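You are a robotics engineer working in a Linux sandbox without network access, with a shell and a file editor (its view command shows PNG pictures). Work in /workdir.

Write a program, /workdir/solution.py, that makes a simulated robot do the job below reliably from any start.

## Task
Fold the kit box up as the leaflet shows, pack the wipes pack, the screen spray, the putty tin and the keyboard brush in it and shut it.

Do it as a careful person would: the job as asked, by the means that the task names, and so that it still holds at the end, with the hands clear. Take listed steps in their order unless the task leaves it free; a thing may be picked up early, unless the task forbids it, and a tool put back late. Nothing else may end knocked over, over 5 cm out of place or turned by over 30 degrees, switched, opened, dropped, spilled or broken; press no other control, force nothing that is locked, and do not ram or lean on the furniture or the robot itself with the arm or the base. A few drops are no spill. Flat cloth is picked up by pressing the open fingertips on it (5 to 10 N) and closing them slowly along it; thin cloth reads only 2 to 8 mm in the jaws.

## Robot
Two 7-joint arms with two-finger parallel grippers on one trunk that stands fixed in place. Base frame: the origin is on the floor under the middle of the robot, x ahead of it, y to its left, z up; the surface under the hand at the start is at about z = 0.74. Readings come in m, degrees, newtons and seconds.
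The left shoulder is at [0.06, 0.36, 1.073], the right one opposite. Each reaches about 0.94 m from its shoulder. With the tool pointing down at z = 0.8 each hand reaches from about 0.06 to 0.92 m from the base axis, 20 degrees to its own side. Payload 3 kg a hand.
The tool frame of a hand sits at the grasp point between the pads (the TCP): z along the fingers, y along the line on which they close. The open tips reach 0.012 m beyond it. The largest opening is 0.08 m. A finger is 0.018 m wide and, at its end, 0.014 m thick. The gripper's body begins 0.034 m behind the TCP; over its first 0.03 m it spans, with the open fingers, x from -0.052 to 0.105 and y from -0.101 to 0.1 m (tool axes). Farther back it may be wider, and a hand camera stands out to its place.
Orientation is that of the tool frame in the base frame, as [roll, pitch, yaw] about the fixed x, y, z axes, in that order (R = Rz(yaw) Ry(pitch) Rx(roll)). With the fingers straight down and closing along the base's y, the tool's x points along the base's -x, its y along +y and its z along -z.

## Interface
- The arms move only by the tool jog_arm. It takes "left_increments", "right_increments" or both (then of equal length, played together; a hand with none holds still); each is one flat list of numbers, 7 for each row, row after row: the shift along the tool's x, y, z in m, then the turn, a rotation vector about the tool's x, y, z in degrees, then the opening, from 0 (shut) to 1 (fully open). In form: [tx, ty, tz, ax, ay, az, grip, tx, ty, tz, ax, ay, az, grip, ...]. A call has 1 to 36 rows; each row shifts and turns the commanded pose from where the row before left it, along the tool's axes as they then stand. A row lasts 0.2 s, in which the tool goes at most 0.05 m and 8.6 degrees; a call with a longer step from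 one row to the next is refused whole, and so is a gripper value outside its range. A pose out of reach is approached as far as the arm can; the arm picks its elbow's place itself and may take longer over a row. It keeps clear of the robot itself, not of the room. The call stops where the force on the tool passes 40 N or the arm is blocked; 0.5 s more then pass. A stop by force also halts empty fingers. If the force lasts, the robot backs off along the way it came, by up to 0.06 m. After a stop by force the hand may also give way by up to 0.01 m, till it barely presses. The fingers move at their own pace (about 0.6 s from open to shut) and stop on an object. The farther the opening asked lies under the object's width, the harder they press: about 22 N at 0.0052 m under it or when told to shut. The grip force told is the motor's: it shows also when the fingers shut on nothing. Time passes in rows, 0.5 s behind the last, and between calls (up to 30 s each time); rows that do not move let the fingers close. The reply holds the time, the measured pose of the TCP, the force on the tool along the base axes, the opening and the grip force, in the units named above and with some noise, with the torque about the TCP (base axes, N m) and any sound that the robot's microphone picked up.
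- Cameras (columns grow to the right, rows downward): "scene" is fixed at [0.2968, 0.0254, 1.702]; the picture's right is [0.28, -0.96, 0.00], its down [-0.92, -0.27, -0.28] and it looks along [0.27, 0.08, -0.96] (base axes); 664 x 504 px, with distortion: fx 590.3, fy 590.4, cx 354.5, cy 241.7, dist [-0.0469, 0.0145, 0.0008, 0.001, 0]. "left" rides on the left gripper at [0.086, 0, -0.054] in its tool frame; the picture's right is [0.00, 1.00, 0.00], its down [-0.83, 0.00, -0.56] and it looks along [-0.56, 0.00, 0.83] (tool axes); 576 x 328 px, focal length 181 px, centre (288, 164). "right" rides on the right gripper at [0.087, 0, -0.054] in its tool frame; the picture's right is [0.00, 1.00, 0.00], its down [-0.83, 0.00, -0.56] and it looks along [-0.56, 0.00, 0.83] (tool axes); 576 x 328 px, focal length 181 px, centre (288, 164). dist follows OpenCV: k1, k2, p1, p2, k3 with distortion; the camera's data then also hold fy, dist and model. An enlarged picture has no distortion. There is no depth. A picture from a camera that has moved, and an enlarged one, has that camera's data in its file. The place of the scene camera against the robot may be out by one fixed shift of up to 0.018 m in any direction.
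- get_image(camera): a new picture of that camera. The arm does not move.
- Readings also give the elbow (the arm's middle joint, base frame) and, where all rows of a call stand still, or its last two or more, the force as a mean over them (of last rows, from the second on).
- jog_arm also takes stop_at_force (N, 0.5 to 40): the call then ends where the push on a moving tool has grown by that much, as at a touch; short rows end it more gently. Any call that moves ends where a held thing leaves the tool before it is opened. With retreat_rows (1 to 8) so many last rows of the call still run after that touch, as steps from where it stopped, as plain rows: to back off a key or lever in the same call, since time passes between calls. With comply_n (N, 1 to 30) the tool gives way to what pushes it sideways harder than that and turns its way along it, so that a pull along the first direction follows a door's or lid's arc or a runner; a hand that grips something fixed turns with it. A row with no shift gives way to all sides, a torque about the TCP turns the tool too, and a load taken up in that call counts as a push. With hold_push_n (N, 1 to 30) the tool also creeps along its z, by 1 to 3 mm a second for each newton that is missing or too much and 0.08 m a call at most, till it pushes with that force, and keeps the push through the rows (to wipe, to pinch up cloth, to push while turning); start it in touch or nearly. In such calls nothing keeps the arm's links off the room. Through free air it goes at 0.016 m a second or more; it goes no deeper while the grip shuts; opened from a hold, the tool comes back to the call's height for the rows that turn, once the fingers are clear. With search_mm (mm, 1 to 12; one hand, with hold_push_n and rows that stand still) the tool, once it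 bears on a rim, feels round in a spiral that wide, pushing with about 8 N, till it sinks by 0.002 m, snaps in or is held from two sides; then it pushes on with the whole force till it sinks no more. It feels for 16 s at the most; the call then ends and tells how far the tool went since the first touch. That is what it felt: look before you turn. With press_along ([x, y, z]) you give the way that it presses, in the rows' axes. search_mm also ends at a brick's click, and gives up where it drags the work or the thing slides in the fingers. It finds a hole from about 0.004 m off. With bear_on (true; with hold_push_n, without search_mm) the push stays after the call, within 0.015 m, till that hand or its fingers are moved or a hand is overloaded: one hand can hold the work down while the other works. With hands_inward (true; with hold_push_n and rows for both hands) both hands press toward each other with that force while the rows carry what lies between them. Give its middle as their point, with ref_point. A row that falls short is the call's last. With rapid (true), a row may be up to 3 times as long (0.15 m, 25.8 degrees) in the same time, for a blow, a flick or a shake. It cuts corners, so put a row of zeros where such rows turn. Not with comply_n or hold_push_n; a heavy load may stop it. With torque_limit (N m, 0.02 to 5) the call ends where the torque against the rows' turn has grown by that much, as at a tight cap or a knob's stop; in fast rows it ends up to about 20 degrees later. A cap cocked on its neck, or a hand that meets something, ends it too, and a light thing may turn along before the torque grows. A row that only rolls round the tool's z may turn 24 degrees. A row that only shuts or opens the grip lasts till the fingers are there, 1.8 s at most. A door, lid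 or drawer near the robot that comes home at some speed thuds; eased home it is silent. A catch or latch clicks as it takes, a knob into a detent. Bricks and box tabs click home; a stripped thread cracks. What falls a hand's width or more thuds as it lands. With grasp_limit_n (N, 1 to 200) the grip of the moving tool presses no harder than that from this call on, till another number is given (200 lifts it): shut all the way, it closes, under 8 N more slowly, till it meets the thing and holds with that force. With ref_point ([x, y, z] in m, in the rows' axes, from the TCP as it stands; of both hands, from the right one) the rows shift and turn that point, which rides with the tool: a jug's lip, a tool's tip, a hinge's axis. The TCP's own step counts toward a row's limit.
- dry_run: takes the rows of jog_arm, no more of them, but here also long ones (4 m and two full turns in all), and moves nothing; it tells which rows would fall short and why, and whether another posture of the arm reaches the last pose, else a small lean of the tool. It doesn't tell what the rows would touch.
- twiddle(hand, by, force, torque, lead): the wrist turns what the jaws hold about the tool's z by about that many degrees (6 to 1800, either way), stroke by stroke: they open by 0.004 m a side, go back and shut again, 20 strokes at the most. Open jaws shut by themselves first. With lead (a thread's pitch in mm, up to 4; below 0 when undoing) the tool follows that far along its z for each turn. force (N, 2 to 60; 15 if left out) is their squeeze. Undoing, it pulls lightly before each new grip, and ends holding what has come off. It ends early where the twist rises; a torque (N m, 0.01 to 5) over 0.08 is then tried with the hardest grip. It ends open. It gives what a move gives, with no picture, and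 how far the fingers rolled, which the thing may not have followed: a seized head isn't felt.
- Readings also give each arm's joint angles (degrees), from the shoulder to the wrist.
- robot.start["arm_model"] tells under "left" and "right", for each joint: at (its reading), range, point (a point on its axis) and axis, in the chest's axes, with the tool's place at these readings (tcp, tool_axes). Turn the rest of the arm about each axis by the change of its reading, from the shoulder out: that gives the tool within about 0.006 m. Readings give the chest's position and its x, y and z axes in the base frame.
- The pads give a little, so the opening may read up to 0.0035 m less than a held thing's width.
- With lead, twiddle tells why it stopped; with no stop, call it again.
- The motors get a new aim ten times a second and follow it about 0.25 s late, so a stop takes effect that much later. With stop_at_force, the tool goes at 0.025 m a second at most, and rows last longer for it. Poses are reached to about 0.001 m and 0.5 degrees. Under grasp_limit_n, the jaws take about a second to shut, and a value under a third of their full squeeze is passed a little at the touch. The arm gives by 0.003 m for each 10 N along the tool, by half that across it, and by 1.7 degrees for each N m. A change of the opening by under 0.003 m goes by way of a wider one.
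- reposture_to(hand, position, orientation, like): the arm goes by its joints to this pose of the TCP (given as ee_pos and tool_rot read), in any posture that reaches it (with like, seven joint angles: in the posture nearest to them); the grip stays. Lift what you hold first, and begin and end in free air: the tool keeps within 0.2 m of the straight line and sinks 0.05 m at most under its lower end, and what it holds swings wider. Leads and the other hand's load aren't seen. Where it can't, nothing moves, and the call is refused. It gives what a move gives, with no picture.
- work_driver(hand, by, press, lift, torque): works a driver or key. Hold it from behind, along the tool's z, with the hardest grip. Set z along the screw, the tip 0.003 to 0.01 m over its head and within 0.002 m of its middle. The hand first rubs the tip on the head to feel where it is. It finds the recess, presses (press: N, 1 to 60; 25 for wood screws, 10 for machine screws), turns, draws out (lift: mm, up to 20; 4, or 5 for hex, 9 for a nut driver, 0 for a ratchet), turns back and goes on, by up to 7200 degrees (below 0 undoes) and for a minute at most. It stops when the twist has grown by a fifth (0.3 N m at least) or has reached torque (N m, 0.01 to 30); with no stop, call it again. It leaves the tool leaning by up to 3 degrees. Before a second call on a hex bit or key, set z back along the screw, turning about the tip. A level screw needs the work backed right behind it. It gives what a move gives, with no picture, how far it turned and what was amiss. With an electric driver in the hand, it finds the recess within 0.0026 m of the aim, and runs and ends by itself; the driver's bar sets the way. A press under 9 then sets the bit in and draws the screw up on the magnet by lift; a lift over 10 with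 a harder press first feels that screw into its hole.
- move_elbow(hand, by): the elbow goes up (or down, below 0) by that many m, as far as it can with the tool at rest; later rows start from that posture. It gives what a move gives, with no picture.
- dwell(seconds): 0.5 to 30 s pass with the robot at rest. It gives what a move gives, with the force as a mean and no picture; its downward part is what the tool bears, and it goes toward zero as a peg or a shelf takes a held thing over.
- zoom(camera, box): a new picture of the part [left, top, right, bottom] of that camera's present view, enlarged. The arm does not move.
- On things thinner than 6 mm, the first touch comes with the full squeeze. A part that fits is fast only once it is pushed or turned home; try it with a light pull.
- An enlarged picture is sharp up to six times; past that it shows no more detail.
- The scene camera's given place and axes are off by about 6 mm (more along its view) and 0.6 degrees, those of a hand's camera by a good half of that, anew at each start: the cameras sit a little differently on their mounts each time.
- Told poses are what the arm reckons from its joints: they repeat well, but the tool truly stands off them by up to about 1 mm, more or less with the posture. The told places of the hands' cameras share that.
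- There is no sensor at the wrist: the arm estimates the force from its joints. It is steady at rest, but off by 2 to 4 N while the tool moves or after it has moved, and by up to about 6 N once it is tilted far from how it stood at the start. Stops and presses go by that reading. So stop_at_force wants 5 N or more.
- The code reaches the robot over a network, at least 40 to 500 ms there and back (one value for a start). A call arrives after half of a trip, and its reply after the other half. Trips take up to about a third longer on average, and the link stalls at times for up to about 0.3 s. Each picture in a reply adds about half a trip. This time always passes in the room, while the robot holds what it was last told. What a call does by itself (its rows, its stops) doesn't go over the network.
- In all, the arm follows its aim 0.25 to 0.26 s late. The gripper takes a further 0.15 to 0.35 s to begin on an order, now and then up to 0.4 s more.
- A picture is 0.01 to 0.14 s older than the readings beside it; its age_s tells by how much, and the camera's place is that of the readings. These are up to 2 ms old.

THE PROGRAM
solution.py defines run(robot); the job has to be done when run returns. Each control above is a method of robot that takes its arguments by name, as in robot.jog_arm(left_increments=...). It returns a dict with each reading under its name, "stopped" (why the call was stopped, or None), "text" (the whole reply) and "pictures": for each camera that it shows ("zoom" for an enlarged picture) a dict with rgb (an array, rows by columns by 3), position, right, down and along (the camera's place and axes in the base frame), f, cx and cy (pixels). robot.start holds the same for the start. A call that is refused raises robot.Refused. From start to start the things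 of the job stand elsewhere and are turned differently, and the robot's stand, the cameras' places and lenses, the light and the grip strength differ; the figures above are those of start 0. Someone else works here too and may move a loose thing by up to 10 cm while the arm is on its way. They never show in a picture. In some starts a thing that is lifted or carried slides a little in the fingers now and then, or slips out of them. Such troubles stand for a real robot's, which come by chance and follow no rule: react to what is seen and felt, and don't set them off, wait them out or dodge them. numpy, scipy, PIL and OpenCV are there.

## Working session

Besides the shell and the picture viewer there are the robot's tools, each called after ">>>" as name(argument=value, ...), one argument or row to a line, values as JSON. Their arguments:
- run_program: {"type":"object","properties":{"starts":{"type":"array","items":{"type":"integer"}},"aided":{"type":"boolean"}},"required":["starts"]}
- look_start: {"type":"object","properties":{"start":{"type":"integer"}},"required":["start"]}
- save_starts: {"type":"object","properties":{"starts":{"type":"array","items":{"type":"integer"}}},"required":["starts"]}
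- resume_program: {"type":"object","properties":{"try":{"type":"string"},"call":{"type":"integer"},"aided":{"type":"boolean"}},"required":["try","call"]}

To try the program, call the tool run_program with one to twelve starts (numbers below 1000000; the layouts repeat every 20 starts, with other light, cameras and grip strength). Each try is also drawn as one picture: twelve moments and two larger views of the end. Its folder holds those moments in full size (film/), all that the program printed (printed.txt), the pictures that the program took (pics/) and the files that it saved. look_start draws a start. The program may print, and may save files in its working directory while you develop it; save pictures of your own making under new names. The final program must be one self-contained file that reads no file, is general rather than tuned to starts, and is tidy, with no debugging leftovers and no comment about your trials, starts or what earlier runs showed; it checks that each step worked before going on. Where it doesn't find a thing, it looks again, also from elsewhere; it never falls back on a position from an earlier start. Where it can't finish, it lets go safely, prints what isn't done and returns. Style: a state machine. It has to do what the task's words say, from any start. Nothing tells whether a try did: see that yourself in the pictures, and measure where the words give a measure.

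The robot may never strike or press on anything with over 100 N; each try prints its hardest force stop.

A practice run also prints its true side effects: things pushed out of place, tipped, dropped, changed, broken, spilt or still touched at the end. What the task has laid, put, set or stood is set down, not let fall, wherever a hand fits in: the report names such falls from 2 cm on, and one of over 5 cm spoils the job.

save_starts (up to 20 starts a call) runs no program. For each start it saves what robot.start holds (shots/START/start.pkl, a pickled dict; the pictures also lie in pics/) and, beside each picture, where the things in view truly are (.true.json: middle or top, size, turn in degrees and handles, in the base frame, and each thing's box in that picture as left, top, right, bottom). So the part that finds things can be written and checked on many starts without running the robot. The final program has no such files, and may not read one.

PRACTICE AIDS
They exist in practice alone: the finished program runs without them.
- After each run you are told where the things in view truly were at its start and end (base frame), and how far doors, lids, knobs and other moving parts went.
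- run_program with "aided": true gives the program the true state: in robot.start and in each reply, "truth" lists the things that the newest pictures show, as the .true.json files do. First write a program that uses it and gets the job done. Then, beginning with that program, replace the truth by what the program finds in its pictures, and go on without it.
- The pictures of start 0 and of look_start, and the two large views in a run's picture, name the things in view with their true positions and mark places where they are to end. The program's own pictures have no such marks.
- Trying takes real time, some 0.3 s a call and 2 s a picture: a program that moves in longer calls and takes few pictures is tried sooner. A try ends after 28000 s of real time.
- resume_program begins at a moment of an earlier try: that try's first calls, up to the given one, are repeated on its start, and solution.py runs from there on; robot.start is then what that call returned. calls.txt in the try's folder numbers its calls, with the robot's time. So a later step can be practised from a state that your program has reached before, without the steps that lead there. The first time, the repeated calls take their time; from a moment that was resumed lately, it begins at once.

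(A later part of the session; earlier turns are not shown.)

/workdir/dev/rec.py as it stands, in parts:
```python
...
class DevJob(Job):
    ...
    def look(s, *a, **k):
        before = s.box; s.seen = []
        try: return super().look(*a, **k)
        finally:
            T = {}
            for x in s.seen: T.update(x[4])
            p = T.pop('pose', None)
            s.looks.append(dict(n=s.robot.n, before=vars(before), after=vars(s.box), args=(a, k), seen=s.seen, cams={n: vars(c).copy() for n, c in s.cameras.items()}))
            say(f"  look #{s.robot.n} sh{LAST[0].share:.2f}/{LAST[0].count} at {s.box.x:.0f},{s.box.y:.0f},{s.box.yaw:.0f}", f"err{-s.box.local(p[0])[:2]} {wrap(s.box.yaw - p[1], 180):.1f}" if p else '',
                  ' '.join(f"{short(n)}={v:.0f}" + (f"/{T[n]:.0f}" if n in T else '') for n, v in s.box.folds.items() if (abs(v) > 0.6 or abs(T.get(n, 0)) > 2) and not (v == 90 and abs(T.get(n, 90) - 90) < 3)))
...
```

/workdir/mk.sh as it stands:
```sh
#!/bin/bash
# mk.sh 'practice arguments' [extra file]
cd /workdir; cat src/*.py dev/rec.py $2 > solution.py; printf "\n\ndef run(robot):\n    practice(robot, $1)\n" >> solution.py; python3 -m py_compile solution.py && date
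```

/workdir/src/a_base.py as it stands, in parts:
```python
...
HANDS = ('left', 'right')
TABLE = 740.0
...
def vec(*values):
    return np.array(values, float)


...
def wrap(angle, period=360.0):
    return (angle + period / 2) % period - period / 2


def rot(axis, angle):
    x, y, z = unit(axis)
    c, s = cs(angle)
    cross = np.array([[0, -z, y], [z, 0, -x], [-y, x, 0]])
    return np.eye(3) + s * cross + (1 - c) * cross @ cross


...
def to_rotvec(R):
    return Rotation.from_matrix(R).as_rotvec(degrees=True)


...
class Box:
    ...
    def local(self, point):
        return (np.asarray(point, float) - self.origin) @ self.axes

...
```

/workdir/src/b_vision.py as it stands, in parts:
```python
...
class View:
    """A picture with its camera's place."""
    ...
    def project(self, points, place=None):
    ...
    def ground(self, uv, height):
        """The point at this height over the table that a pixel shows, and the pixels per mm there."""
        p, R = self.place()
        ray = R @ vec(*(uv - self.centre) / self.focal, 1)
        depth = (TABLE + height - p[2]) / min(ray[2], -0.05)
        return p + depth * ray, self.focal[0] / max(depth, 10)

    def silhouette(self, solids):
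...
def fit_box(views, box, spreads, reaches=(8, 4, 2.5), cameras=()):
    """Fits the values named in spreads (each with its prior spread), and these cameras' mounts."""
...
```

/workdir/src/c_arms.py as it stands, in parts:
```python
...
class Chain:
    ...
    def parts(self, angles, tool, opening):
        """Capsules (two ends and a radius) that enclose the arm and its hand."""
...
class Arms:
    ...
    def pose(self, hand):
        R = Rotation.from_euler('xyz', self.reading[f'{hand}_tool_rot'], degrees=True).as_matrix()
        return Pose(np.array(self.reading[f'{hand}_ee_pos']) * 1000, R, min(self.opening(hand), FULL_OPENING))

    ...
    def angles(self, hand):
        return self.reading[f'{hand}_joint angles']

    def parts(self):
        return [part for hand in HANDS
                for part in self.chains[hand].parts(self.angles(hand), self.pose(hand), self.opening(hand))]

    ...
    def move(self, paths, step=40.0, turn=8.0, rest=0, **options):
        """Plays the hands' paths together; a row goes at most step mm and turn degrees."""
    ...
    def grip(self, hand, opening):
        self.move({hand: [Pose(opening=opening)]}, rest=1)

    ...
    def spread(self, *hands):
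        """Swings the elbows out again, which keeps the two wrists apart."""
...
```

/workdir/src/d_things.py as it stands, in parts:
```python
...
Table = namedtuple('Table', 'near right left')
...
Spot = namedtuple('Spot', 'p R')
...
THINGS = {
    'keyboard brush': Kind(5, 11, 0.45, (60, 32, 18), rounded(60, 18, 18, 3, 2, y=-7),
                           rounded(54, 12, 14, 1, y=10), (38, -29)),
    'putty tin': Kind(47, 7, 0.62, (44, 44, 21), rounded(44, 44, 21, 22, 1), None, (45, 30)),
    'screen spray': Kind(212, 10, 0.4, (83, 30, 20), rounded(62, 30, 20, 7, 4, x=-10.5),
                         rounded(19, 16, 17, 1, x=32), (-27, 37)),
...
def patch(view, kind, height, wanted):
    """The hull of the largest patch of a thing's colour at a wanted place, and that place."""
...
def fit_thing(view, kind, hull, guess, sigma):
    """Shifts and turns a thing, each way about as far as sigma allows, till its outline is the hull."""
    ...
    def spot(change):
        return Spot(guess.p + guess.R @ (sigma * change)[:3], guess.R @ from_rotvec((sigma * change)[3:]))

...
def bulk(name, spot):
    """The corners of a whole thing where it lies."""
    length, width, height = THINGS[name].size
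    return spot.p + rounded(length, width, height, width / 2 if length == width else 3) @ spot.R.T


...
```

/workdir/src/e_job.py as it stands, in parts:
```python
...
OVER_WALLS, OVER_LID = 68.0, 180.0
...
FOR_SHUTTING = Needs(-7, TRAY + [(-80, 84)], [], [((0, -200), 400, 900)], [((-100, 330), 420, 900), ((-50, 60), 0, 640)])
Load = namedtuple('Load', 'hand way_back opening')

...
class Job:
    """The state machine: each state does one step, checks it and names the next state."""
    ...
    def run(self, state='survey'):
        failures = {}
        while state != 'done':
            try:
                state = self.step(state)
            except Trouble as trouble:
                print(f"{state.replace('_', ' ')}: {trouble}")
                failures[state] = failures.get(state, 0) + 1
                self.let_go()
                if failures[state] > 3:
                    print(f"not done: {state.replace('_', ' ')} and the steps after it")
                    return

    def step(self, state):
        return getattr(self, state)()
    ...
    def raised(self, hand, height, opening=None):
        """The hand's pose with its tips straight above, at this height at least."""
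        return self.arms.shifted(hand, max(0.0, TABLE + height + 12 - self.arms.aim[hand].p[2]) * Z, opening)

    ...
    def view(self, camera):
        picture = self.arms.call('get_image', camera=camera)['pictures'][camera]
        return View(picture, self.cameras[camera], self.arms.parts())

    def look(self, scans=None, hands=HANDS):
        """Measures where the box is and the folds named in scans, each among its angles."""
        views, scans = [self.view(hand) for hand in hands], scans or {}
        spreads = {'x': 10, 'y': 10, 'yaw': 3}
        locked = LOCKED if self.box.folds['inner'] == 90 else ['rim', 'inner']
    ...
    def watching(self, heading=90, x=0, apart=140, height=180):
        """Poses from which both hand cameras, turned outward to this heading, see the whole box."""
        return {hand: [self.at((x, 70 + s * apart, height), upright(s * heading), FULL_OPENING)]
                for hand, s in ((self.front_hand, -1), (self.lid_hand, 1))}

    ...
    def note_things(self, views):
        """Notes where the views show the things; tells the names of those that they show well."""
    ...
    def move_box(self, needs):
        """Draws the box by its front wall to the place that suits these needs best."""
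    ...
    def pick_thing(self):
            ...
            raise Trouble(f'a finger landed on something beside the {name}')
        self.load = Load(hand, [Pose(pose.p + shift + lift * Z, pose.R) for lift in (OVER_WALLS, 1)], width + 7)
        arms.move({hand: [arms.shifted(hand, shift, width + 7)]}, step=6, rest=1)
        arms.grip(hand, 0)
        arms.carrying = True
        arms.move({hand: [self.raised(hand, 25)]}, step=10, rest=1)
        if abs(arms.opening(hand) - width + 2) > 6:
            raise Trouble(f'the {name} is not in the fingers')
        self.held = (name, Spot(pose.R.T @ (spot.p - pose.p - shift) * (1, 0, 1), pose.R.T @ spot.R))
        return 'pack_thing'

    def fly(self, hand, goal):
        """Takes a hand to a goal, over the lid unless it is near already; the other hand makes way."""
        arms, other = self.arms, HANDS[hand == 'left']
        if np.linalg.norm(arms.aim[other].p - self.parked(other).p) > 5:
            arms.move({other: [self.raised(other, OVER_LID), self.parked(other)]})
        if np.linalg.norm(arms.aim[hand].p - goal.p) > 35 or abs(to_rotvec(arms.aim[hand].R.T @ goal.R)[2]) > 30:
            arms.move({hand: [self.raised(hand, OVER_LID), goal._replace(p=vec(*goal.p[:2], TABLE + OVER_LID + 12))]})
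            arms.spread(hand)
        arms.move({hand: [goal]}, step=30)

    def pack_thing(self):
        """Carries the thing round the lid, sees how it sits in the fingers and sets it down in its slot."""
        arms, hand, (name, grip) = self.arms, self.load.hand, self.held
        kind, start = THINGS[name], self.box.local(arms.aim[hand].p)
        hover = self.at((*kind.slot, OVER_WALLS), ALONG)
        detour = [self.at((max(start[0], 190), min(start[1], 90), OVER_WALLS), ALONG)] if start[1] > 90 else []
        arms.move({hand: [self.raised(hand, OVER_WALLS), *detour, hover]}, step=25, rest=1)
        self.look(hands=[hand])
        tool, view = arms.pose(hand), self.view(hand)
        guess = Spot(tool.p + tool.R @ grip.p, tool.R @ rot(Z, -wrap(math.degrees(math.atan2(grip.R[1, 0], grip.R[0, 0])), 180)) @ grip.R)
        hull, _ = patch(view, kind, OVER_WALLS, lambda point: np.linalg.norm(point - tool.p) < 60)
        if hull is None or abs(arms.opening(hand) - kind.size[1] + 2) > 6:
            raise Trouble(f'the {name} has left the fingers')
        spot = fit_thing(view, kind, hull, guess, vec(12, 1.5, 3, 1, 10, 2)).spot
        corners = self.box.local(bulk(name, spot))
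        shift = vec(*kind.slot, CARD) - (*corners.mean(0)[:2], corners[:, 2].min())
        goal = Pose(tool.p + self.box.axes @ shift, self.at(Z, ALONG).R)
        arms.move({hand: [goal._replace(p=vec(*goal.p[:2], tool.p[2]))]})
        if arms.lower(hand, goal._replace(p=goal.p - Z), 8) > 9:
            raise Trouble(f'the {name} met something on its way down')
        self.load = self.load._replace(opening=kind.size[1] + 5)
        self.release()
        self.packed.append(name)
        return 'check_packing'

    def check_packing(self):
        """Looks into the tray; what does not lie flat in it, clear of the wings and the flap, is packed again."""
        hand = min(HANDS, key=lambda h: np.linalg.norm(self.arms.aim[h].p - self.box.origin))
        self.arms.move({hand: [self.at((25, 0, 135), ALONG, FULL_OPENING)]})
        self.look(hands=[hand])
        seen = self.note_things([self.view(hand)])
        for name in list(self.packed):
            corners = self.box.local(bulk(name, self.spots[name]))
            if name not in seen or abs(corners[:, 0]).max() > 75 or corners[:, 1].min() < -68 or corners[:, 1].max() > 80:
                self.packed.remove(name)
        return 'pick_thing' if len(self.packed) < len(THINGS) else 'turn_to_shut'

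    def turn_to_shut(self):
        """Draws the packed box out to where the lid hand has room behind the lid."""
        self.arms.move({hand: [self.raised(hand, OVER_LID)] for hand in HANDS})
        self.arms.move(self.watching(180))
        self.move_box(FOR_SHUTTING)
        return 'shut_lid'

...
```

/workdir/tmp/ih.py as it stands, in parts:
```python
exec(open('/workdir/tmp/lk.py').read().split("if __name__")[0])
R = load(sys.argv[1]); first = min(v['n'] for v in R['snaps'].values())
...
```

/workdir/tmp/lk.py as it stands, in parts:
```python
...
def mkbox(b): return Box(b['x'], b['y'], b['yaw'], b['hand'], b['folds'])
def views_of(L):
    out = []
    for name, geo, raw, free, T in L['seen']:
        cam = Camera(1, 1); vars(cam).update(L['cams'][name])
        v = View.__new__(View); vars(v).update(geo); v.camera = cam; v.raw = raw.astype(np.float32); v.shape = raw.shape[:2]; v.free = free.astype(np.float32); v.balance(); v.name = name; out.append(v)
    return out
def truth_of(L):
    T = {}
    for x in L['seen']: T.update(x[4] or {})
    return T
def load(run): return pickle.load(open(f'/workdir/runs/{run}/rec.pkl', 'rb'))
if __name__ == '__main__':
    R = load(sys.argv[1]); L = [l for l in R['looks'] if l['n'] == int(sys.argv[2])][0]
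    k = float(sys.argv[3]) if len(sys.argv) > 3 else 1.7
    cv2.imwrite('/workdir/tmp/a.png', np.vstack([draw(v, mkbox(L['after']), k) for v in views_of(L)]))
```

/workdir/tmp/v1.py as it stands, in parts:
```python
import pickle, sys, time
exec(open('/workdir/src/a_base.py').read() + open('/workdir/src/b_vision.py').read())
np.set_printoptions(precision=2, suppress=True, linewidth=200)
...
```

```bash
cd /workdir && cat > tmp/ih2.py <<'E'
exec(open('/workdir/tmp/lk.py').read().split("if __name__")[0])
R = load(sys.argv[1]); first = min(v['n'] for v in R['snaps'].values()); name = sys.argv[2]; ims = []
for n in map(int, sys.argv[3:]):
    _, x, truth = [v for v in R['views'] if v[0] == n][0]
    v = views_of(dict(seen=[x], cams=R['snaps']['end']['cameras']))[0]; h = x[0]; kind = THINGS[name]
    rep = [c[2] for c in R['calls'][:n - first] if h + '_ee_pos' in c[2]][-1]; tp = np.array(rep[h + '_ee_pos']) * 1000
    t = [t for t in truth if t['name'] == name][0]; c = np.array(t['centre']) * 1000
    hull, _ = patch(v, kind, OVER_WALLS, lambda p: np.linalg.norm(p - tp) < 60)
    im = cv2.resize(np.clip(v.rgb[..., ::-1] * 1.5, 0, 255).astype('u1'), None, fx=4, fy=4, interpolation=cv2.INTER_CUBIC)
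    def dr(uv, col): cv2.polylines(im, [cv2.convexHull(np.int32(((uv + .5) * 4 - .5) * 8))], True, col, 1, cv2.LINE_AA, 3)
    best = None
    for flip in (0, 180):
        S = Spot(c - kind.size[2] / 2 * Z, rot(Z, t['yaw'] + flip)); f = fit_thing(v, kind, hull, S, vec(12, 1.5, 3, 1, 10, 2))
        if best is None or f.miss < best[1].miss: best = S, f
    S, f = best
    print(n, h, 'tcp', tp, 'true', c, 'fit', bulk(name, f.spot).mean(0), to_rotvec(S.R.T @ f.spot.R), f.miss)
    dr(hull, (255, 255, 255)); dr(v.project(S.p + kind.body @ S.R.T), (0, 255, 0)); dr(v.project(f.spot.p + kind.body @ f.spot.R.T), (255, 255, 0))
    ims.append(im[550:1200, 850:1450])
cv2.imwrite('/workdir/tmp/a.png', np.hstack(ims))
E
python3 tmp/ih2.py 078_start16 'keyboard brush' 242 264
```

```text
242 left tcp [ 506.1 -126.6  824.6] true [ 504. -126.  809.] fit [ 499.2 -126.9  814.7] [-0.1 -5.6  0.5] 0.7622837835013192
264 right tcp [ 507.1 -150.5  821.4] true [ 505. -151.  810.] fit [ 500.3 -136.5  816.3] [-0.1  6.2 -0.1] 0.8731440415200985
```

View /workdir/tmp/a.png

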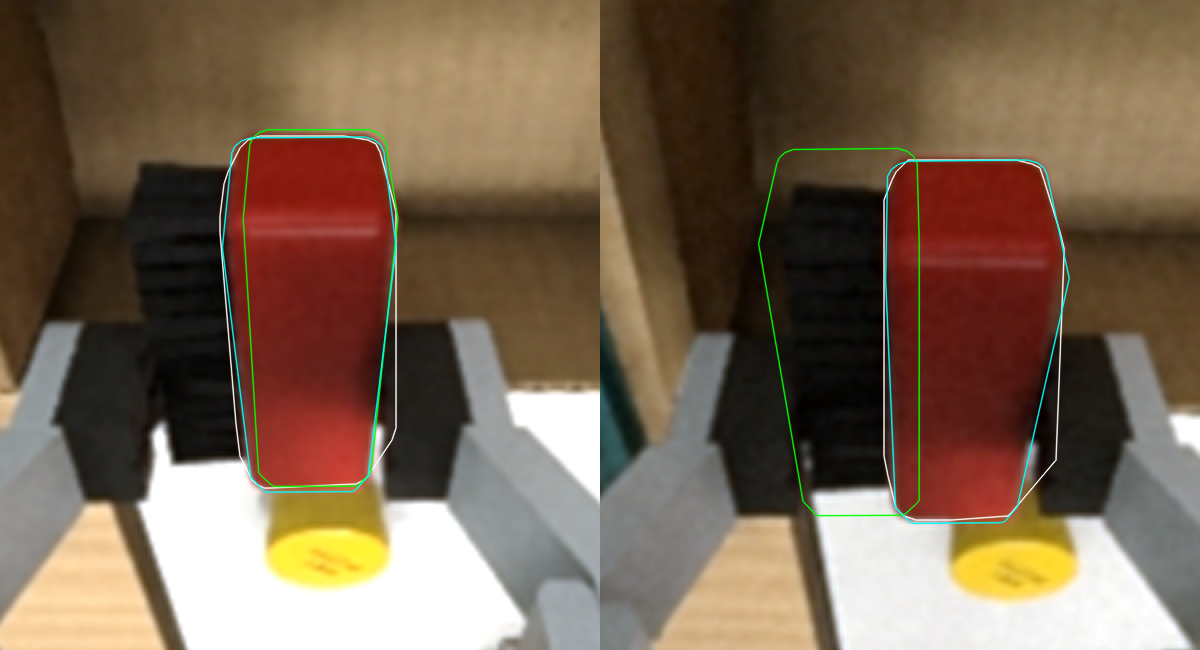

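```bash
cd /workdir && ls shots | head -30; ls shots/12 shots/12/pics; python3 -c "
import cv2,numpy as np,glob
ims=[cv2.resize(cv2.imread(glob.glob(f'shots/{i}/pics/*scene*.png')[0]),(332,252),interpolation=cv2.INTER_AREA) for i in range(20)]
cv2.imwrite('tmp/a.png',np.vstack([np.hstack(ims[i:i+5]) for i in range(0,20,5)]))"
```

```text
0
1
10
11
12
13
14
15
16
17
18
19
2
3
4
5
6
7
8
9
shots/12:
pics
start.pkl

shots/12/pics:
000_left.json
000_left.png
000_left.true.json
000_right.json
000_right.png
000_right.true.json
000_scene.json
000_scene.png
000_scene.true.json
```

View /workdir/tmp/a.png

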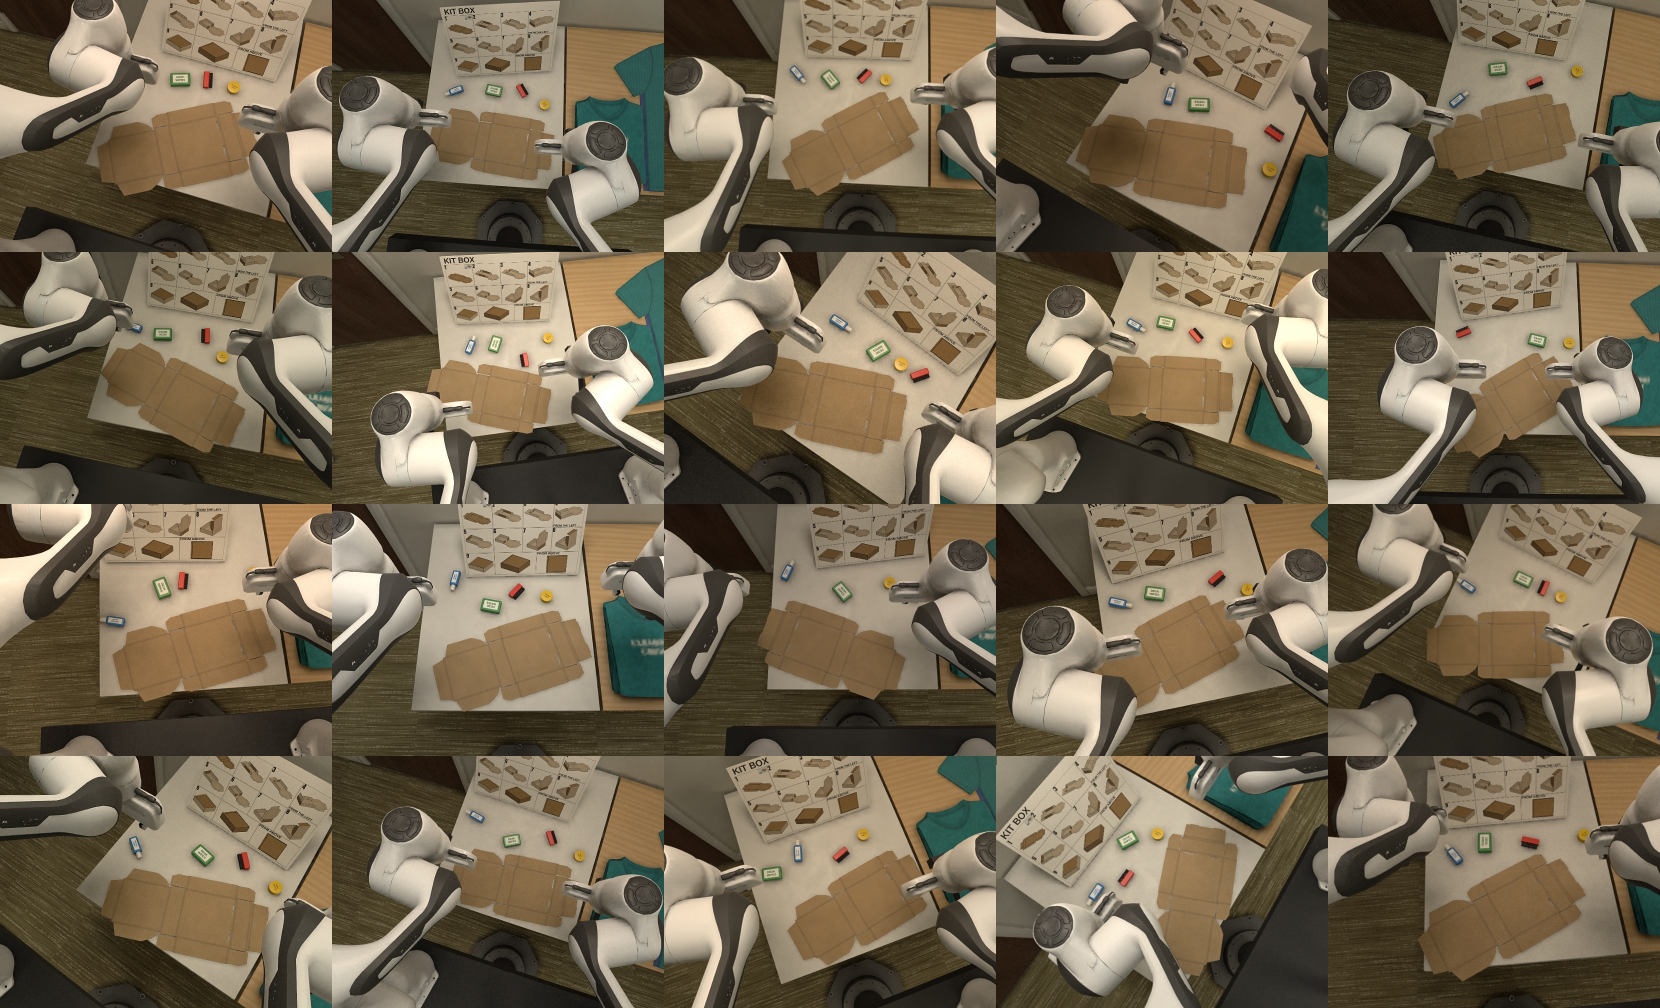

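```bash
cd /workdir && python3 - <<'E'
p='src/b_vision.py'; s=open(p).read()
s=s.replace('''        ray = R @ vec(*(uv - self.centre) / self.focal, 1)
        depth = (TABLE + height - p[2]) / min(ray[2], -0.05)
        return p + depth * ray, self.focal[0] / max(depth, 10)
''','''        ray = ((uv - self.centre) / self.focal) @ R[:, :2].T + R[:, 2]
        depth = (TABLE + height - p[2]) / np.minimum(ray[..., 2], -0.05)
        return p + depth[..., None] * ray, self.focal[0] / np.maximum(depth, 10)

    def leave_out_wood(self, table):
        """Masks the bench to the right of the table, whose wood has the colour of card."""
        points, _ = self.ground(np.dstack(np.indices(self.shape)[::-1]), 0)
        kept = (points[..., 1] > table.right - 4) | (points[..., 0] < table.near - 20)
        self.free, self.card = self.free * kept, self.card * kept
''')
open(p,'w').write(s)
p='src/e_job.py'; s=open(p).read()
s=s.replace('''        return View(picture, self.cameras[camera], self.arms.parts())

    def look(self, scans=None, hands=HANDS):
        """Measures where the box is and the folds named in scans, each among its angles."""
        views, scans = [self.view(hand) for hand in hands], scans or {}
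''','''        view = View(picture, self.cameras[camera], self.arms.parts())
        if self.table:
            view.leave_out_wood(self.table)
        return view

    def look(self, scans=None, views=None):
        """Measures where the box is and the folds named in scans, each among its angles."""
        views, scans = views or [self.view(hand) for hand in HANDS], scans or {}
''')
open(p,'w').write(s)
E
cat tmp/ev.py; cat > tmp/ev2.py <<'E'
"""ev2.py RUN : redoes the looks with the present code"""
exec(open('/workdir/tmp/lk.py').read().split("if __name__")[0])
for run in sys.argv[1:]:
    R = load(run); tab = Table(*R['snaps']['end']['extra']['table'][2]); print(tab)
    for L in R['looks']:
        vs = views_of(L); T = truth_of(L)
        if 'pose' not in T: continue
        p = T['pose']; old = mkbox(L['after'])
        for v in vs: v.leave_out_wood(tab)
        j = Job.__new__(Job); j.box = mkbox(L['before'])
        try:
            if len(vs) == 1: f = fit_box(vs, j.box, {'x': 2, 'y': 0.3, 'yaw': 0.2}, (5, 2.5)); j.box = f.box; print(f[1:])
            else: j.look(*L['args'][0][:1], views=vs)
        except Trouble as t: print(t)
        print(L['n'], *[f"{-b.local(p[0])[:2]} {wrap(b.yaw - p[1], 180):.1f} |" for b in (mkbox(L['before']), old, j.box)])
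E
python3 tmp/ev2.py 078_start16; sed -i 's/vec(12, 1.5, 3, 1, 10, 2)/vec(6, 1, 1.5, .3, .5, 1)/' tmp/ih2.py;  python3 tmp/ih2.py 078_start16 'keyboard brush' 242 264
```

```text
import sys; sys.path.insert(0, 'tmp')
from t2 import *
LAY = {1: (563, 41, -6), 2: (528, 44, 30), 3: (422, -13, 18), 5: (416, -25, -18), 6: (437, 152, -19), 9: (545, -61, 32), 10: (390, -70, 12), 16: (497, 20, 6), 17: (511, -153, 10), 12: (458, -203, 19)}
def world(s, pt, R, tp=(0, 0, 12)):
    x, y, yaw = LAY[s]; Rb = Rz(yaw)
    return np.array([x, y, 740]) / 1000 + Rb @ (np.asarray(pt, float) - R @ np.asarray(tp, float)) / 1000, Rb @ R
def solve(h, p, R):
    yaw = math.degrees(math.atan2(-R[1, 0], -R[0, 0])) * (1 if h == 'left' else -1)
    if yaw > 100: yaw -= 360
    q0 = np.array([30, 35, 6, 125, -8, 25, max(-190, 40 + yaw)], float)
    if yaw < -130: q0[[0, 2, 4]] = -5, 30, -35
    return ik(h, p, R, q0)
def check(name, L, R_):
    out = []
    for s in LAY:
        ql, el = solve('left', *world(s, *L)); qr, er = solve('right', *world(s, *R_))
        c = near(ql, qr, 1)[0]; out.append(f"{s}:{c[0]}" + (f"{c[1][:2]}{c[2][:2]}" if c[0] < 30 else '') + (f"(L!{el:.0f})" if el > 1 else '') + (f"(R!{er:.0f})" if er > 1 else ''))
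    print(name, ' '.join(out))
if __name__ == '__main__':
    for Y in (30, -20, -60):
        check(f'lift2 LEN y{Y}', ((100, 150, 3), LEN(1)), ((-50, Y, 165), LEN(-1)))
        check(f'lift2 TRV y{Y}', ((100, 150, 3), LEN(1)), ((-55, Y, 165), TRV(-1)))
        check(f'lift1 LEN y{Y}', ((-100, 150, 3), LEN(-1)), ((45, Y, 165), LEN(-1)))
    check('over', ((0, 215, 3), TRV(1)), ((55, 68, 32), TRV(-1)))
    check('over', ((0, 215, 3), TRV(1)), ((-55, 68, 32), TRV(-1)))
    check('over', ((0, 215, 3), TRV(1)), ((-150, 68, 10), TRV(-1)))
Table(near=np.float64(346.0), right=np.float64(-189.0770950787661), left=np.float64(410.9229049212339))
20 [1.4 0.8] -0.7 | [2.  0.7] -0.7 | [2.  0.7] -0.7 |
36 [-1.  0.] -0.7 | [ 2.1 -1.9] -0.5 | [ 2.  -1.9] -0.5 |
39 [ 2.1 -1.9] -0.5 | [ 2.3 -0.4] -0.6 | [ 2.4 -0.4] -0.6 |
55 [ 4.3 -0.5] -0.6 | [1.5 0.1] -0.8 | [ 1.5 -0. ] -0.8 |
58 [1.5 0.1] -0.8 | [ 1.8 -0.4] -0.8 | [ 1.9 -0.5] -0.8 |
62 [-4.3 -0.9] 0.2 | [2.2 1. ] 0.3 | [2.3 0.8] 0.3 |
70 [ 1.  -0.9] 0.3 | [2.3 0.3] -0.1 | [2.3 0.6] -0.1 |
81 [1.3 0.4] -0.1 | [1.1 2.3] 0.1 | [1.1 2.3] 0.2 |
96 [0.  1.4] 0.1 | [1.1 2.7] 0.1 | [1.1 2.8] 0.1 |
128 [-0.8  3.9] 0.1 | [1.7 0.3] -0.2 | [1.8 0.3] -0.2 |
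136 [1.9 2. ] 0.0 | [1.7 0.9] -0.3 | [1.7 1.1] -0.3 |
140 [1.7 0.9] -0.3 | [2.2 0.4] -0.1 | [2.1 0.7] -0.1 |
153 [ 1.2 -0.6] -0.1 | [ 1.1 -0.6] -0.1 | [ 1.1 -0.4] -0.1 |
156 [ 1.1 -0.6] -0.1 | [0.6 0.3] -0.2 | [0.6 0.3] -0.2 |
193 [-0.5  1.3] -0.2 | [1.2 0.2] -0.7 | [1.3 0.7] -0.7 |
196 [1.2 0.2] -0.7 | [1.6 0.4] -0.7 | [1.1 0.6] -0.8 |
212 [1.6 0.4] 0.3 | [-1.4 -0.6] -0.4 | [-1.4 -0.6] -0.4 |
215 [-1.4 -0.6] -0.4 | [ 1.4 -0.5] 0.2 | [ 1.5 -0.4] 0.2 |
226 [0.3 2.5] 0.2 | [1.2 1.8] -0.1 | [1.1 2.1] -0.1 |
(np.float64(0.6857142857142857), 24)
241 [1.2 1.8] -0.1 | [  3. -10.] 1.5 | [2.  1.7] -0.2 |
(np.float64(0.43478260869565216), 50)
248 [ 1.9 -5.1] 1.5 | [  2.6 -15.8] 1.6 | [ 3.6 -5.1] 1.0 |
(0.0, 0)
263 [ 1.4 -9.8] 2.6 | [ 4.4 -8.9] 3.0 | [ 1.4 -9.8] 2.6 |
242 left tcp [ 506.1 -126.6  824.6] true [ 504. -126.  809.] fit [ 503.4 -127.   810.5] [-0.  -0.2  0.3] 0.9891941038829193
264 right tcp [ 507.1 -150.5  821.4] true [ 505. -151.  810.] fit [ 504.8 -150.   811.7] [ 0.  -0.2 -0.3] 1.177412371261046
```

```bash
cd /workdir && python3 - <<'E'
p='src/e_job.py'; s=open(p).read()
a=s.index("        self.held = (name, Spot("); b=s.index("    def fly(self")
s=s[:a]+'''        lying = pose.R.T @ spot.R
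        squared = rot(Z, -wrap(math.degrees(math.atan2(lying[1, 0], lying[0, 0])), 180)) @ lying
        self.held = (name, Spot(pose.R.T @ (spot.p - pose.p - shift) * (1, 0, 1), squared))
        return 'pack_thing'

'''+s[b:]
s=s.replace('''        self.look(hands=[hand])
        tool, view = arms.pose(hand), self.view(hand)
        guess = Spot(tool.p + tool.R @ grip.p, tool.R @ rot(Z, -wrap(math.degrees(math.atan2(grip.R[1, 0], grip.R[0, 0])), 180)) @ grip.R)
''','''        tool, view = arms.pose(hand), self.view(hand)
        guess = Spot(tool.p + tool.R @ grip.p, tool.R @ grip.R)
''')
s=s.replace("vec(12, 1.5, 3, 1, 10, 2)","vec(6, 1, 1.5, 0.3, 0.5, 1)")
a=s.index("        hand = min(HANDS, key=lambda h: np.linalg.norm(self.arms.aim[h].p - self.box.origin))"); b=s.index("        for name in list(self.packed):")
s=s[:a]+'''        self.arms.move({hand: [self.raised(hand, OVER_LID)] + path for hand, path in self.watching().items()})
        self.arms.spread()
        views = [self.view(hand) for hand in HANDS]
        self.look(views=views)
        seen = self.note_things(views)
'''+s[b:]
s=s.replace('''        self.arms.move({hand: [self.raised(hand, OVER_LID)] for hand in HANDS})
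        self.arms.move(self.watching(180))
        self.move_box(FOR_SHUTTING)''','''        self.arms.move(self.watching(180))
        self.move_box(FOR_SHUTTING)''')
s=s.replace('''                if failures[state] > 3:
                    print(f"not done: {state.replace('_', ' ')} and the steps after it")
                    return
''','''                if failures[state] > 3:
                    print(f"not done: {state.replace('_', ' ')} and the steps after it")
                    return
                state = GO_BACK.get(state, state)
''')
s=s.replace("Load = namedtuple(","GO_BACK = {'pick_thing': 'check_packing', 'pack_thing': 'check_packing'}\nLoad = namedtuple(")
open(p,'w').write(s)
p='dev/rec.py'; s=open(p).read()
s=s.replace("before = s.box; s.seen = []\n","before = s.box; s.seen = s.seen[-len(k['views']):] if 'views' in k else []\n").replace("args=(a, k)","args=(a, {})")
open(p,'w').write(s)
E
./mk.sh "resume='078_start16', state='pick_thing', loud=True"
```

```text
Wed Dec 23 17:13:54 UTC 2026
```

>>> resume_program(
  try="078_start16",
  call=226,
  aided=true,
)

```text
start 16: the program ran to its end; ended at 594 s after 111 calls; force stops 1, the hardest at 49 N; side effects: kit box front is still touched; kit box roll is still touched; kit box lid is still touched; picture: runs/079_start16/film.png
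truly, at the start (base frame, m): kit box middle [0.497, 0.02, 0.741], turned 6.0 degrees; wipes pack middle [0.663, 0.161, 0.75], turned -61.0 degrees; kit box inside top [0.497, 0.021, 0.743], turned 6.0 degrees; screen spray middle [0.718, 0.34, 0.75], turned -12.0 degrees; putty tin middle [0.688, -0.12, 0.75], turned -137.0 degrees; keyboard brush middle [0.727, 0.009, 0.749], turned -146.0 degrees; kit box inner wall middle [0.513, -0.144, 0.741], turned to 0.0 degrees (shut 90.0, open 0.0); kit box wall top middle [0.511, -0.116, 0.741], turned to -0.0 degrees (shut 90.0, open 0.0); kit box front wall middle [0.508, -0.089, 0.741], turned to -0.0 degrees (shut 90.0, open 0.0); kit box left front ear middle [0.405, -0.1, 0.741], turned to -0.0 degrees (shut 90.0, open 0.0); kit box right front ear middle [0.611, -0.08, 0.741], turned to -0.0 degrees (shut 90.0, open 0.0); kit box lid flap middle [0.467, 0.329, 0.741], turned to 0.0 degrees (shut 90.0, open 0.0); kit box lid middle [0.477, 0.231, 0.741], turned to 0.0 degrees (shut 90.0, open 0.0); kit box right lid wing middle [0.569, 0.243, 0.741], turned to 0.0 degrees (shut 90.0, open 0.0); kit box left side middle [0.394, 0.01, 0.741], turned to -0.0 degrees (shut 90.0, open 0.0); kit box left lid wing middle [0.383, 0.225, 0.741], turned to 0.0 degrees (shut 90.0, open 0.0)
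truly, at the end (base frame, m): kit box middle [0.521, -0.091, 0.741], turned -9.0 degrees; wipes pack middle [0.485, -0.105, 0.753], turned -9.0 degrees; kit box inside top [0.521, -0.09, 0.743], turned -9.0 degrees; screen spray middle [0.5, -0.047, 0.753], turned 81.0 degrees; putty tin middle [0.575, -0.073, 0.753], turned -161.0 degrees; keyboard brush middle [0.556, -0.128, 0.752], turned 171.0 degrees; kit box wall top middle [0.508, -0.171, 0.791], turned to 84.5 degrees (shut 90.0, open 0.0); kit box lid flap middle [0.51, -0.163, 0.811], turned to 96.0 degrees (shut 90.0, open 0.0); kit box front wall middle [0.508, -0.175, 0.766], turned to 89.5 degrees (shut 90.0, open 0.0); kit box inner wall middle [0.509, -0.168, 0.767], turned to 94.6 degrees (shut 90.0, open 0.0); kit box left lid wing middle [0.447, -0.08, 0.793], turned to 87.3 degrees (shut 90.0, open 0.0); kit box lid middle [0.522, -0.084, 0.811], turned to 74.8 degrees (shut 90.0, open 0.0); kit box left side middle [0.443, -0.079, 0.766], turned to 89.0 degrees (shut 90.0, open 0.0); kit box left back ear middle [0.483, -0.003, 0.766], turned to 89.9 degrees (shut 90.0, open 0.0); kit box back wall middle [0.534, -0.009, 0.766], turned to 90.4 degrees (shut 90.0, open 0.0); kit box right lid wing middle [0.594, -0.104, 0.793], turned to 90.7 degrees (shut 90.0, open 0.0)
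truly, parts that move: kit box inner wall turns from 90 (shut) to 0 (open) degrees: 0 at the start, 0 to 108.7 on the way, 94.6 at the end; kit box wall top turns from 90 (shut) to 0 (open) degrees: -0 at the start, -0 to 87.1 on the way, 84.5 at the end; kit box front wall turns from 90 (shut) to 0 (open) degrees: -0 at the start, -0 to 92 on the way, 89.5 at the end; kit box left front ear turns from 90 (shut) to 0 (open) degrees: -0 at the start, -42.1 to 141 on the way, 89.6 at the end; kit box right front ear turns from 90 (shut) to 0 (open) degrees: -0 at the start, -38.2 to 140.3 on the way, 89.6 at the end; kit box lid flap turns from 90 (shut) to 0 (open) degrees: 0 at the start, -0.1 to 167.8 on the way, 96 at the end; kit box lid turns from 90 (shut) to 0 (open) degrees: 0 at the start, -2.7 to 74.8 on the way, 74.8 at the end; kit box right lid wing turns from 90 (shut) to 0 (open) degrees: 0 at the start, 0 to 170.6 on the way, 90.7 at the end
9/29 fl=96/95 fbe=82 fw=92/91 nbe=84 nw=50/49
  things #269 kb[ 41. -29.]e[2. 3.] pt[51. 32.]e[2. 7.] wp[184. 265.]e[ 4. -2.]
== check_packing #266-269 t=472 gap 165('block', 'block') fmax 2 sw[58, 72]
  things #272 kb[ 42. -29.]e[2. 3.] pt[51. 32.]e[2. 7.] ss[228. 450.]e[2. 0.] wp[184. 266.]e[ 3. -2.]
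  things #276 ss[227. 449.]e[ 2. -1.] wp[182. 267.]e[ 1. -0.]
== pick_thing #269-281 t=491 gap 424('block', 'bar') fmax 2 sw[65, 72]
== pack_thing #281-287 t=506 gap 228('bar', 'bar') fmax 2 sw[57, 72]
  look #290 sh0.92/441 at 468,-96,-3 err[1.3 2. ] -0.1 ri=90/80 in=90/99 ba=29/29 fl=96/95 fbe=82 fw=91/91 nbe=84 nw=50/49
  things #290 kb[ 42. -28.]e[2. 3.] pt[50. 32.]e[1. 7.] ss[-29.  43.]e[1. 4.] wp[185. 266.]e[ 4. -2.]
== check_packing #287-290 t=510 gap 165('block', 'block') fmax 2 sw[70, 72]
  things #293 kb[ 42. -28.]e[2. 3.] pt[51. 32.]e[2. 7.] ss[-29.  43.]e[1. 4.] wp[184. 266.]e[ 4. -2.]
  things #297 wp[183. 267.]e[3. 0.]
== pick_thing #290-302 t=530 gap 422('block', 'bar') fmax 3 sw[69, 73]
== pack_thing #302-308 t=543 gap 177('bar', 'bar') fmax 2 sw[66, 73]
  look #311 sh0.92/439 at 469,-96,-3 err[1.5 2.2] -0.0 ri=90/80 in=90/99 ba=29/29 fl=95/95 fbe=82 fw=91/91 nbe=85 nw=49/49
  things #311 kb[ 41. -29.]e[2. 3.] pt[51. 32.]e[2. 7.] ss[-29.  43.]e[1. 5.] wp[-34. -15.]e[0. 6.]
== check_packing #308-311 t=547 gap 166('block', 'block') fmax 3 sw[77, 71]
  look #315 sh0.89/303 at 469,-96,-3 err[1.5 1.7] -0.1 ri=90/80 in=90/99 ba=29 fl=95/95 fbe=81/88 fw=91/91 nbe=85 nw=53/49
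  look #323 sh0.91/307 at 520,-91,-9 err[1.3 1.4] -0.7 ri=90/79 in=90/100 ba=29 fl=95/95 fbe=82 fw=91/91 nbe=85 nw=52/49
== turn_to_shut #311-323 t=566 gap 67('bar', 'bar') fmax 3 sw[78, 59]
  look #327 sh0.89/395 at 520,-90,-8 err[1.  2.5] -0.5 ri=90/79 in=90/100 ba=29/29 fl=97/95 fbe=82/88 fw=90 nbe=86/83 nw=50
   ! 337 ['stopped in row 10 (left hand): the force on the tool passed its limit at 49 N (the readings are from after the stop); the commanded pose is now the measured one']
TROUBLE shut_lid a move ended early: stopped in row 10 (left hand): the force on the tool passed its limit at 49 N (the readings are from after the stop); the commanded pose is now the measured one
 at #337 t=594 F[2 -92 62][4 -0 3]w80 D[-43 -3 86][0 -1 3]w80 ba=90 fw=91 fl=96 fr=90 in=94 li=75 nbe=90 nw=89 nw=87 ri=85 box[ 1.  -2.3  1. ] tilt0
== shut_lid #323-337 t=594 gap 44('block', 'block') fmax 29 sw[58, 77]
pt226 pt239 cp245 pt248 pt260 cp266 pt269 pt281 cp287 pt290 pt302 cp308 tts311 sl323!
```

```bash
cd /workdir && head -20 runs/079_start16/log.txt; python3 tmp/cl.py 079_start16 326 337; ls runs/079_start16 runs/079_start16/film; cat dev/e34.py
```

```text
  things #229 kb[257. 115.]e[ 4. -4.] pt[223. -11.]e[2. 1.] ss[229. 449.]e[2. 0.] wp[185. 265.]e[ 4. -2.]
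  things #234 kb[254. 118.]e[ 1. -1.] ss[229. 450.]e[3. 1.] wp[183. 267.]e[ 2. -1.]
== pick_thing #226-239 t=420 gap 371('cam', 'bar') fmax 3 sw[46, 71]
== pack_thing #239-245 t=433 gap 181('bar', 'bar') fmax 3 sw[48, 71]
  look #248 sh0.90/428 at 469,-96,-3 err[1.5 2.2] -0.0 ri=90/80 in=90/99 ba=29/29 fl=95/95 fbe=82 fw=92/91 nbe=83 nw=50/49
  things #248 kb[ 41. -24.]e[2. 3.] pt[223. -11.]e[2. 2.] wp[184. 265.]e[ 4. -2.]
== check_packing #245-248 t=437 gap 166('block', 'block') fmax 2 sw[58, 70]
  things #251 kb[ 41. -24.]e[2. 3.] pt[223. -11.]e[2. 2.] ss[228. 449.]e[2. 0.] wp[184. 265.]e[ 4. -2.]
  things #255 pt[222. -10.]e[2. 2.]
== pick_thing #248-260 t=457 gap 444('bar', 'bar') fmax 3 sw[60, 64]
   ! 264 ["stopped in row 16 (right hand): the force on the tool changed by as much as was asked; the commanded pose now lies on the row's line, as far along as the tool got"]
== pack_thing #260-266 t=468 gap 363('bar', 'bar') fmax 3 sw[60, 59]
  look #269 sh0.90/428 at 468,-96,-3 err[1.2 1.8] -0.1 ri=90/80 in=90/99 ba=29/29 fl=96/95 fbe=82 fw=92/91 nbe=84 nw=50/49
  things #269 kb[ 41. -29.]e[2. 3.] pt[51. 32.]e[2. 7.] wp[184. 265.]e[ 4. -2.]
== check_packing #266-269 t=472 gap 165('block', 'block') fmax 2 sw[58, 72]
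  things #272 kb[ 42. -29.]e[2. 3.] pt[51. 32.]e[2. 7.] ss[228. 450.]e[2. 0.] wp[184. 266.]e[ 3. -2.]
  things #276 ss[227. 449.]e[ 2. -1.] wp[182. 267.]e[ 1. -0.]
== pick_thing #269-281 t=491 gap 424('block', 'bar') fmax 2 sw[65, 72]
== pack_thing #281-287 t=506 gap 228('bar', 'bar') fmax 2 sw[57, 72]
  look #290 sh0.92/441 at 468,-96,-3 err[1.3 2. ] -0.1 ri=90/80 in=90/99 ba=29/29 fl=96/95 fbe=82 fw=91/91 nbe=84 nw=50/49
328 jog4 F[-0.4 -92 64.1][0 1 1]w80 D[2.4 319.1 246.3][0 -1 -0]w80 bac=29 box=[-1 -3 1] fbe=88 fla=95 fro=90 fs=89 inn=100 nbe=83 ns=89 rim=79 tilt=0
329 jog4 F[-0.6 -92.1 63.2][-1 -1 14]w80 D[2.2 319 246.4][1 -0 -1]w80
330 jog4 F[-0.5 -91.7 63.1][-1 -1 24]w80 D[2.1 319 246.5][1 -0 -1]w80
331 jog2 F[-0.6 -91.6 62.7][-2 -1 29]w80 D[2 319 246.6][1 -0 -1]w80
332 jog8 F[-0.4 -91.6 62.7][-2 -1 29]w80 D[-81.6 273.6 99.8][-1 0 -1]w80 box=[-1 -3 1] fbe=88 fla=95 flw=91 fro=90 fs=89 inn=100 lid=-1 nlw=49 ns=89 rim=79 tilt=0
333 jog16 F[-0.4 -91.9 62.4][-2 -2 29]w80 D[-85.3 36.6 132.4][-1 1 -0]w80 bac=90 box=[-1 -3 2] fla=95 fro=90 fs=89 inn=100 lid=27 nbe=90 nlw=49 ns=89 rim=79 tilt=0
334 jog6 F[-0 -91.6 62.4][0 -2 26]w80 D[-38.7 37.1 133.5][-5 1 -1]w80 bac=90 box=[1 -2 2] fla=95 flw=91 fro=90 inn=100 lid=28 nbe=90 nlw=95 ns=89 rim=79 tilt=0
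335 jog7 F[0.1 -91.7 62.4][1 -1 27]w80 D[-38.6 -0.2 91.9][-5 -1 2]w80 bac=90 box=[1 -2 1] fla=95 flw=91 fro=90 inn=100 lid=63 nbe=90 nlw=96 ns=89 rim=79 tilt=0
336 jog4 F[0.2 -91.6 62.4][1 -1 27]w80 D[-45 7.3 105.5][-0 1 0]w80 bac=90 box=[1 -2 1] fla=95 flw=91 fro=90 inn=100 lid=62 nbe=90 nlw=87 ns=89 rim=79 tilt=0
337 jog11 F[1.5 -92.5 62 ][4 -0 3]w80 D[-43.2 -2.9 86 ][0 -1 3]w80 bac=90 box=[1 -2 1] fla=96 flw=91 fro=90 inn=94 lid=75 nbe=90 nlw=87 ns=89 rim=85 tilt=0
runs/079_start16:
calls.txt
film
film.png
log.txt
pics
printed.txt
rec.pkl
solution.py

runs/079_start16/film:
00_0s.png
01_27s.png
02_53s.png
03_88s.png
04_127s.png
05_158s.png
06_199s.png
07_252s.png
08_313s.png
09_425s.png
10_499s.png
11_594s.png

def run(robot):
    b = resumed(robot)
    b.zoom_at(b.P(0, 40, 80), 0.1); b.box()
    def V(C, B, s, xb, lam, beta=21.7):
        c, sn = cs(C + B); u = np.array([0, c, sn]); y, z = pt(C, B, s, 1.5 - 80 * cs(beta)[1])
        return at(b, (xb, y, z), rot(u, beta) @ Rx(-lam) @ TRV(1), (-8.6, -40, 12), 80)
    b.go(left=[V(90, 15, 100, -118, 60), V(90, 30, 100, -118, 60)], step=0.02, settle=1); clog(b, 'B30')
    b.go(left=[V(90, 30, 100, -95, 60)], step=0.01, settle=1); clog(b, 'x95')
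    b.go(left=[V(90, 30, 100, -70, 60)], step=0.01, settle=1); clog(b, 'x75')
    if b.now['kit box left lid wing']['now'] < 85: return
    for B in (45, 55, 65):
        b.go(left=[V(90, B, 100, -70, 90 - B)], step=0.01, settle=1, stop_at_force=12); clog(b, f'B{B}')
    def f(y, z, lam): return at(b, (0, y, z), Rx(-lam) @ TRV(1), TOE, 80)
    on = lambda C, B, s, lam: f(*pt(C, B, s), lam)
    b.go(left=[V(90, 65, 100, -85, 25, 12), V(90, 65, 100, -85, 25, 0)], step=0.01, settle=1); clog(b, 'level')
    b.go(left=[V(90, B, 100, -85, 15, 0) for B in (70, 75, 80, 85)], step=0.005, settle=1); clog(b, '85')
    b.go(left=[V(90, 90, 100, -85, 15, 0)], step=0.005, settle=1); clog(b, '90')
    b.go(left=[shift(b, 'left', (0, 0, 10))], step=0.004, settle=1); clog(b, 'up10')
    b.go(left=[shift(b, 'left', (0, 30, 100))], step=0.02, settle=1); clog(b, 'up')
    b.go(right=[shift(b, 'right', (0, -3, 8)), shift(b, 'right', (0, -60, 80))], step=0.02)
    b.take(robot.dwell(seconds=30)); b.zoom_at(b.P(0, 0, 40), 0.12); clog(b, '30s')
```

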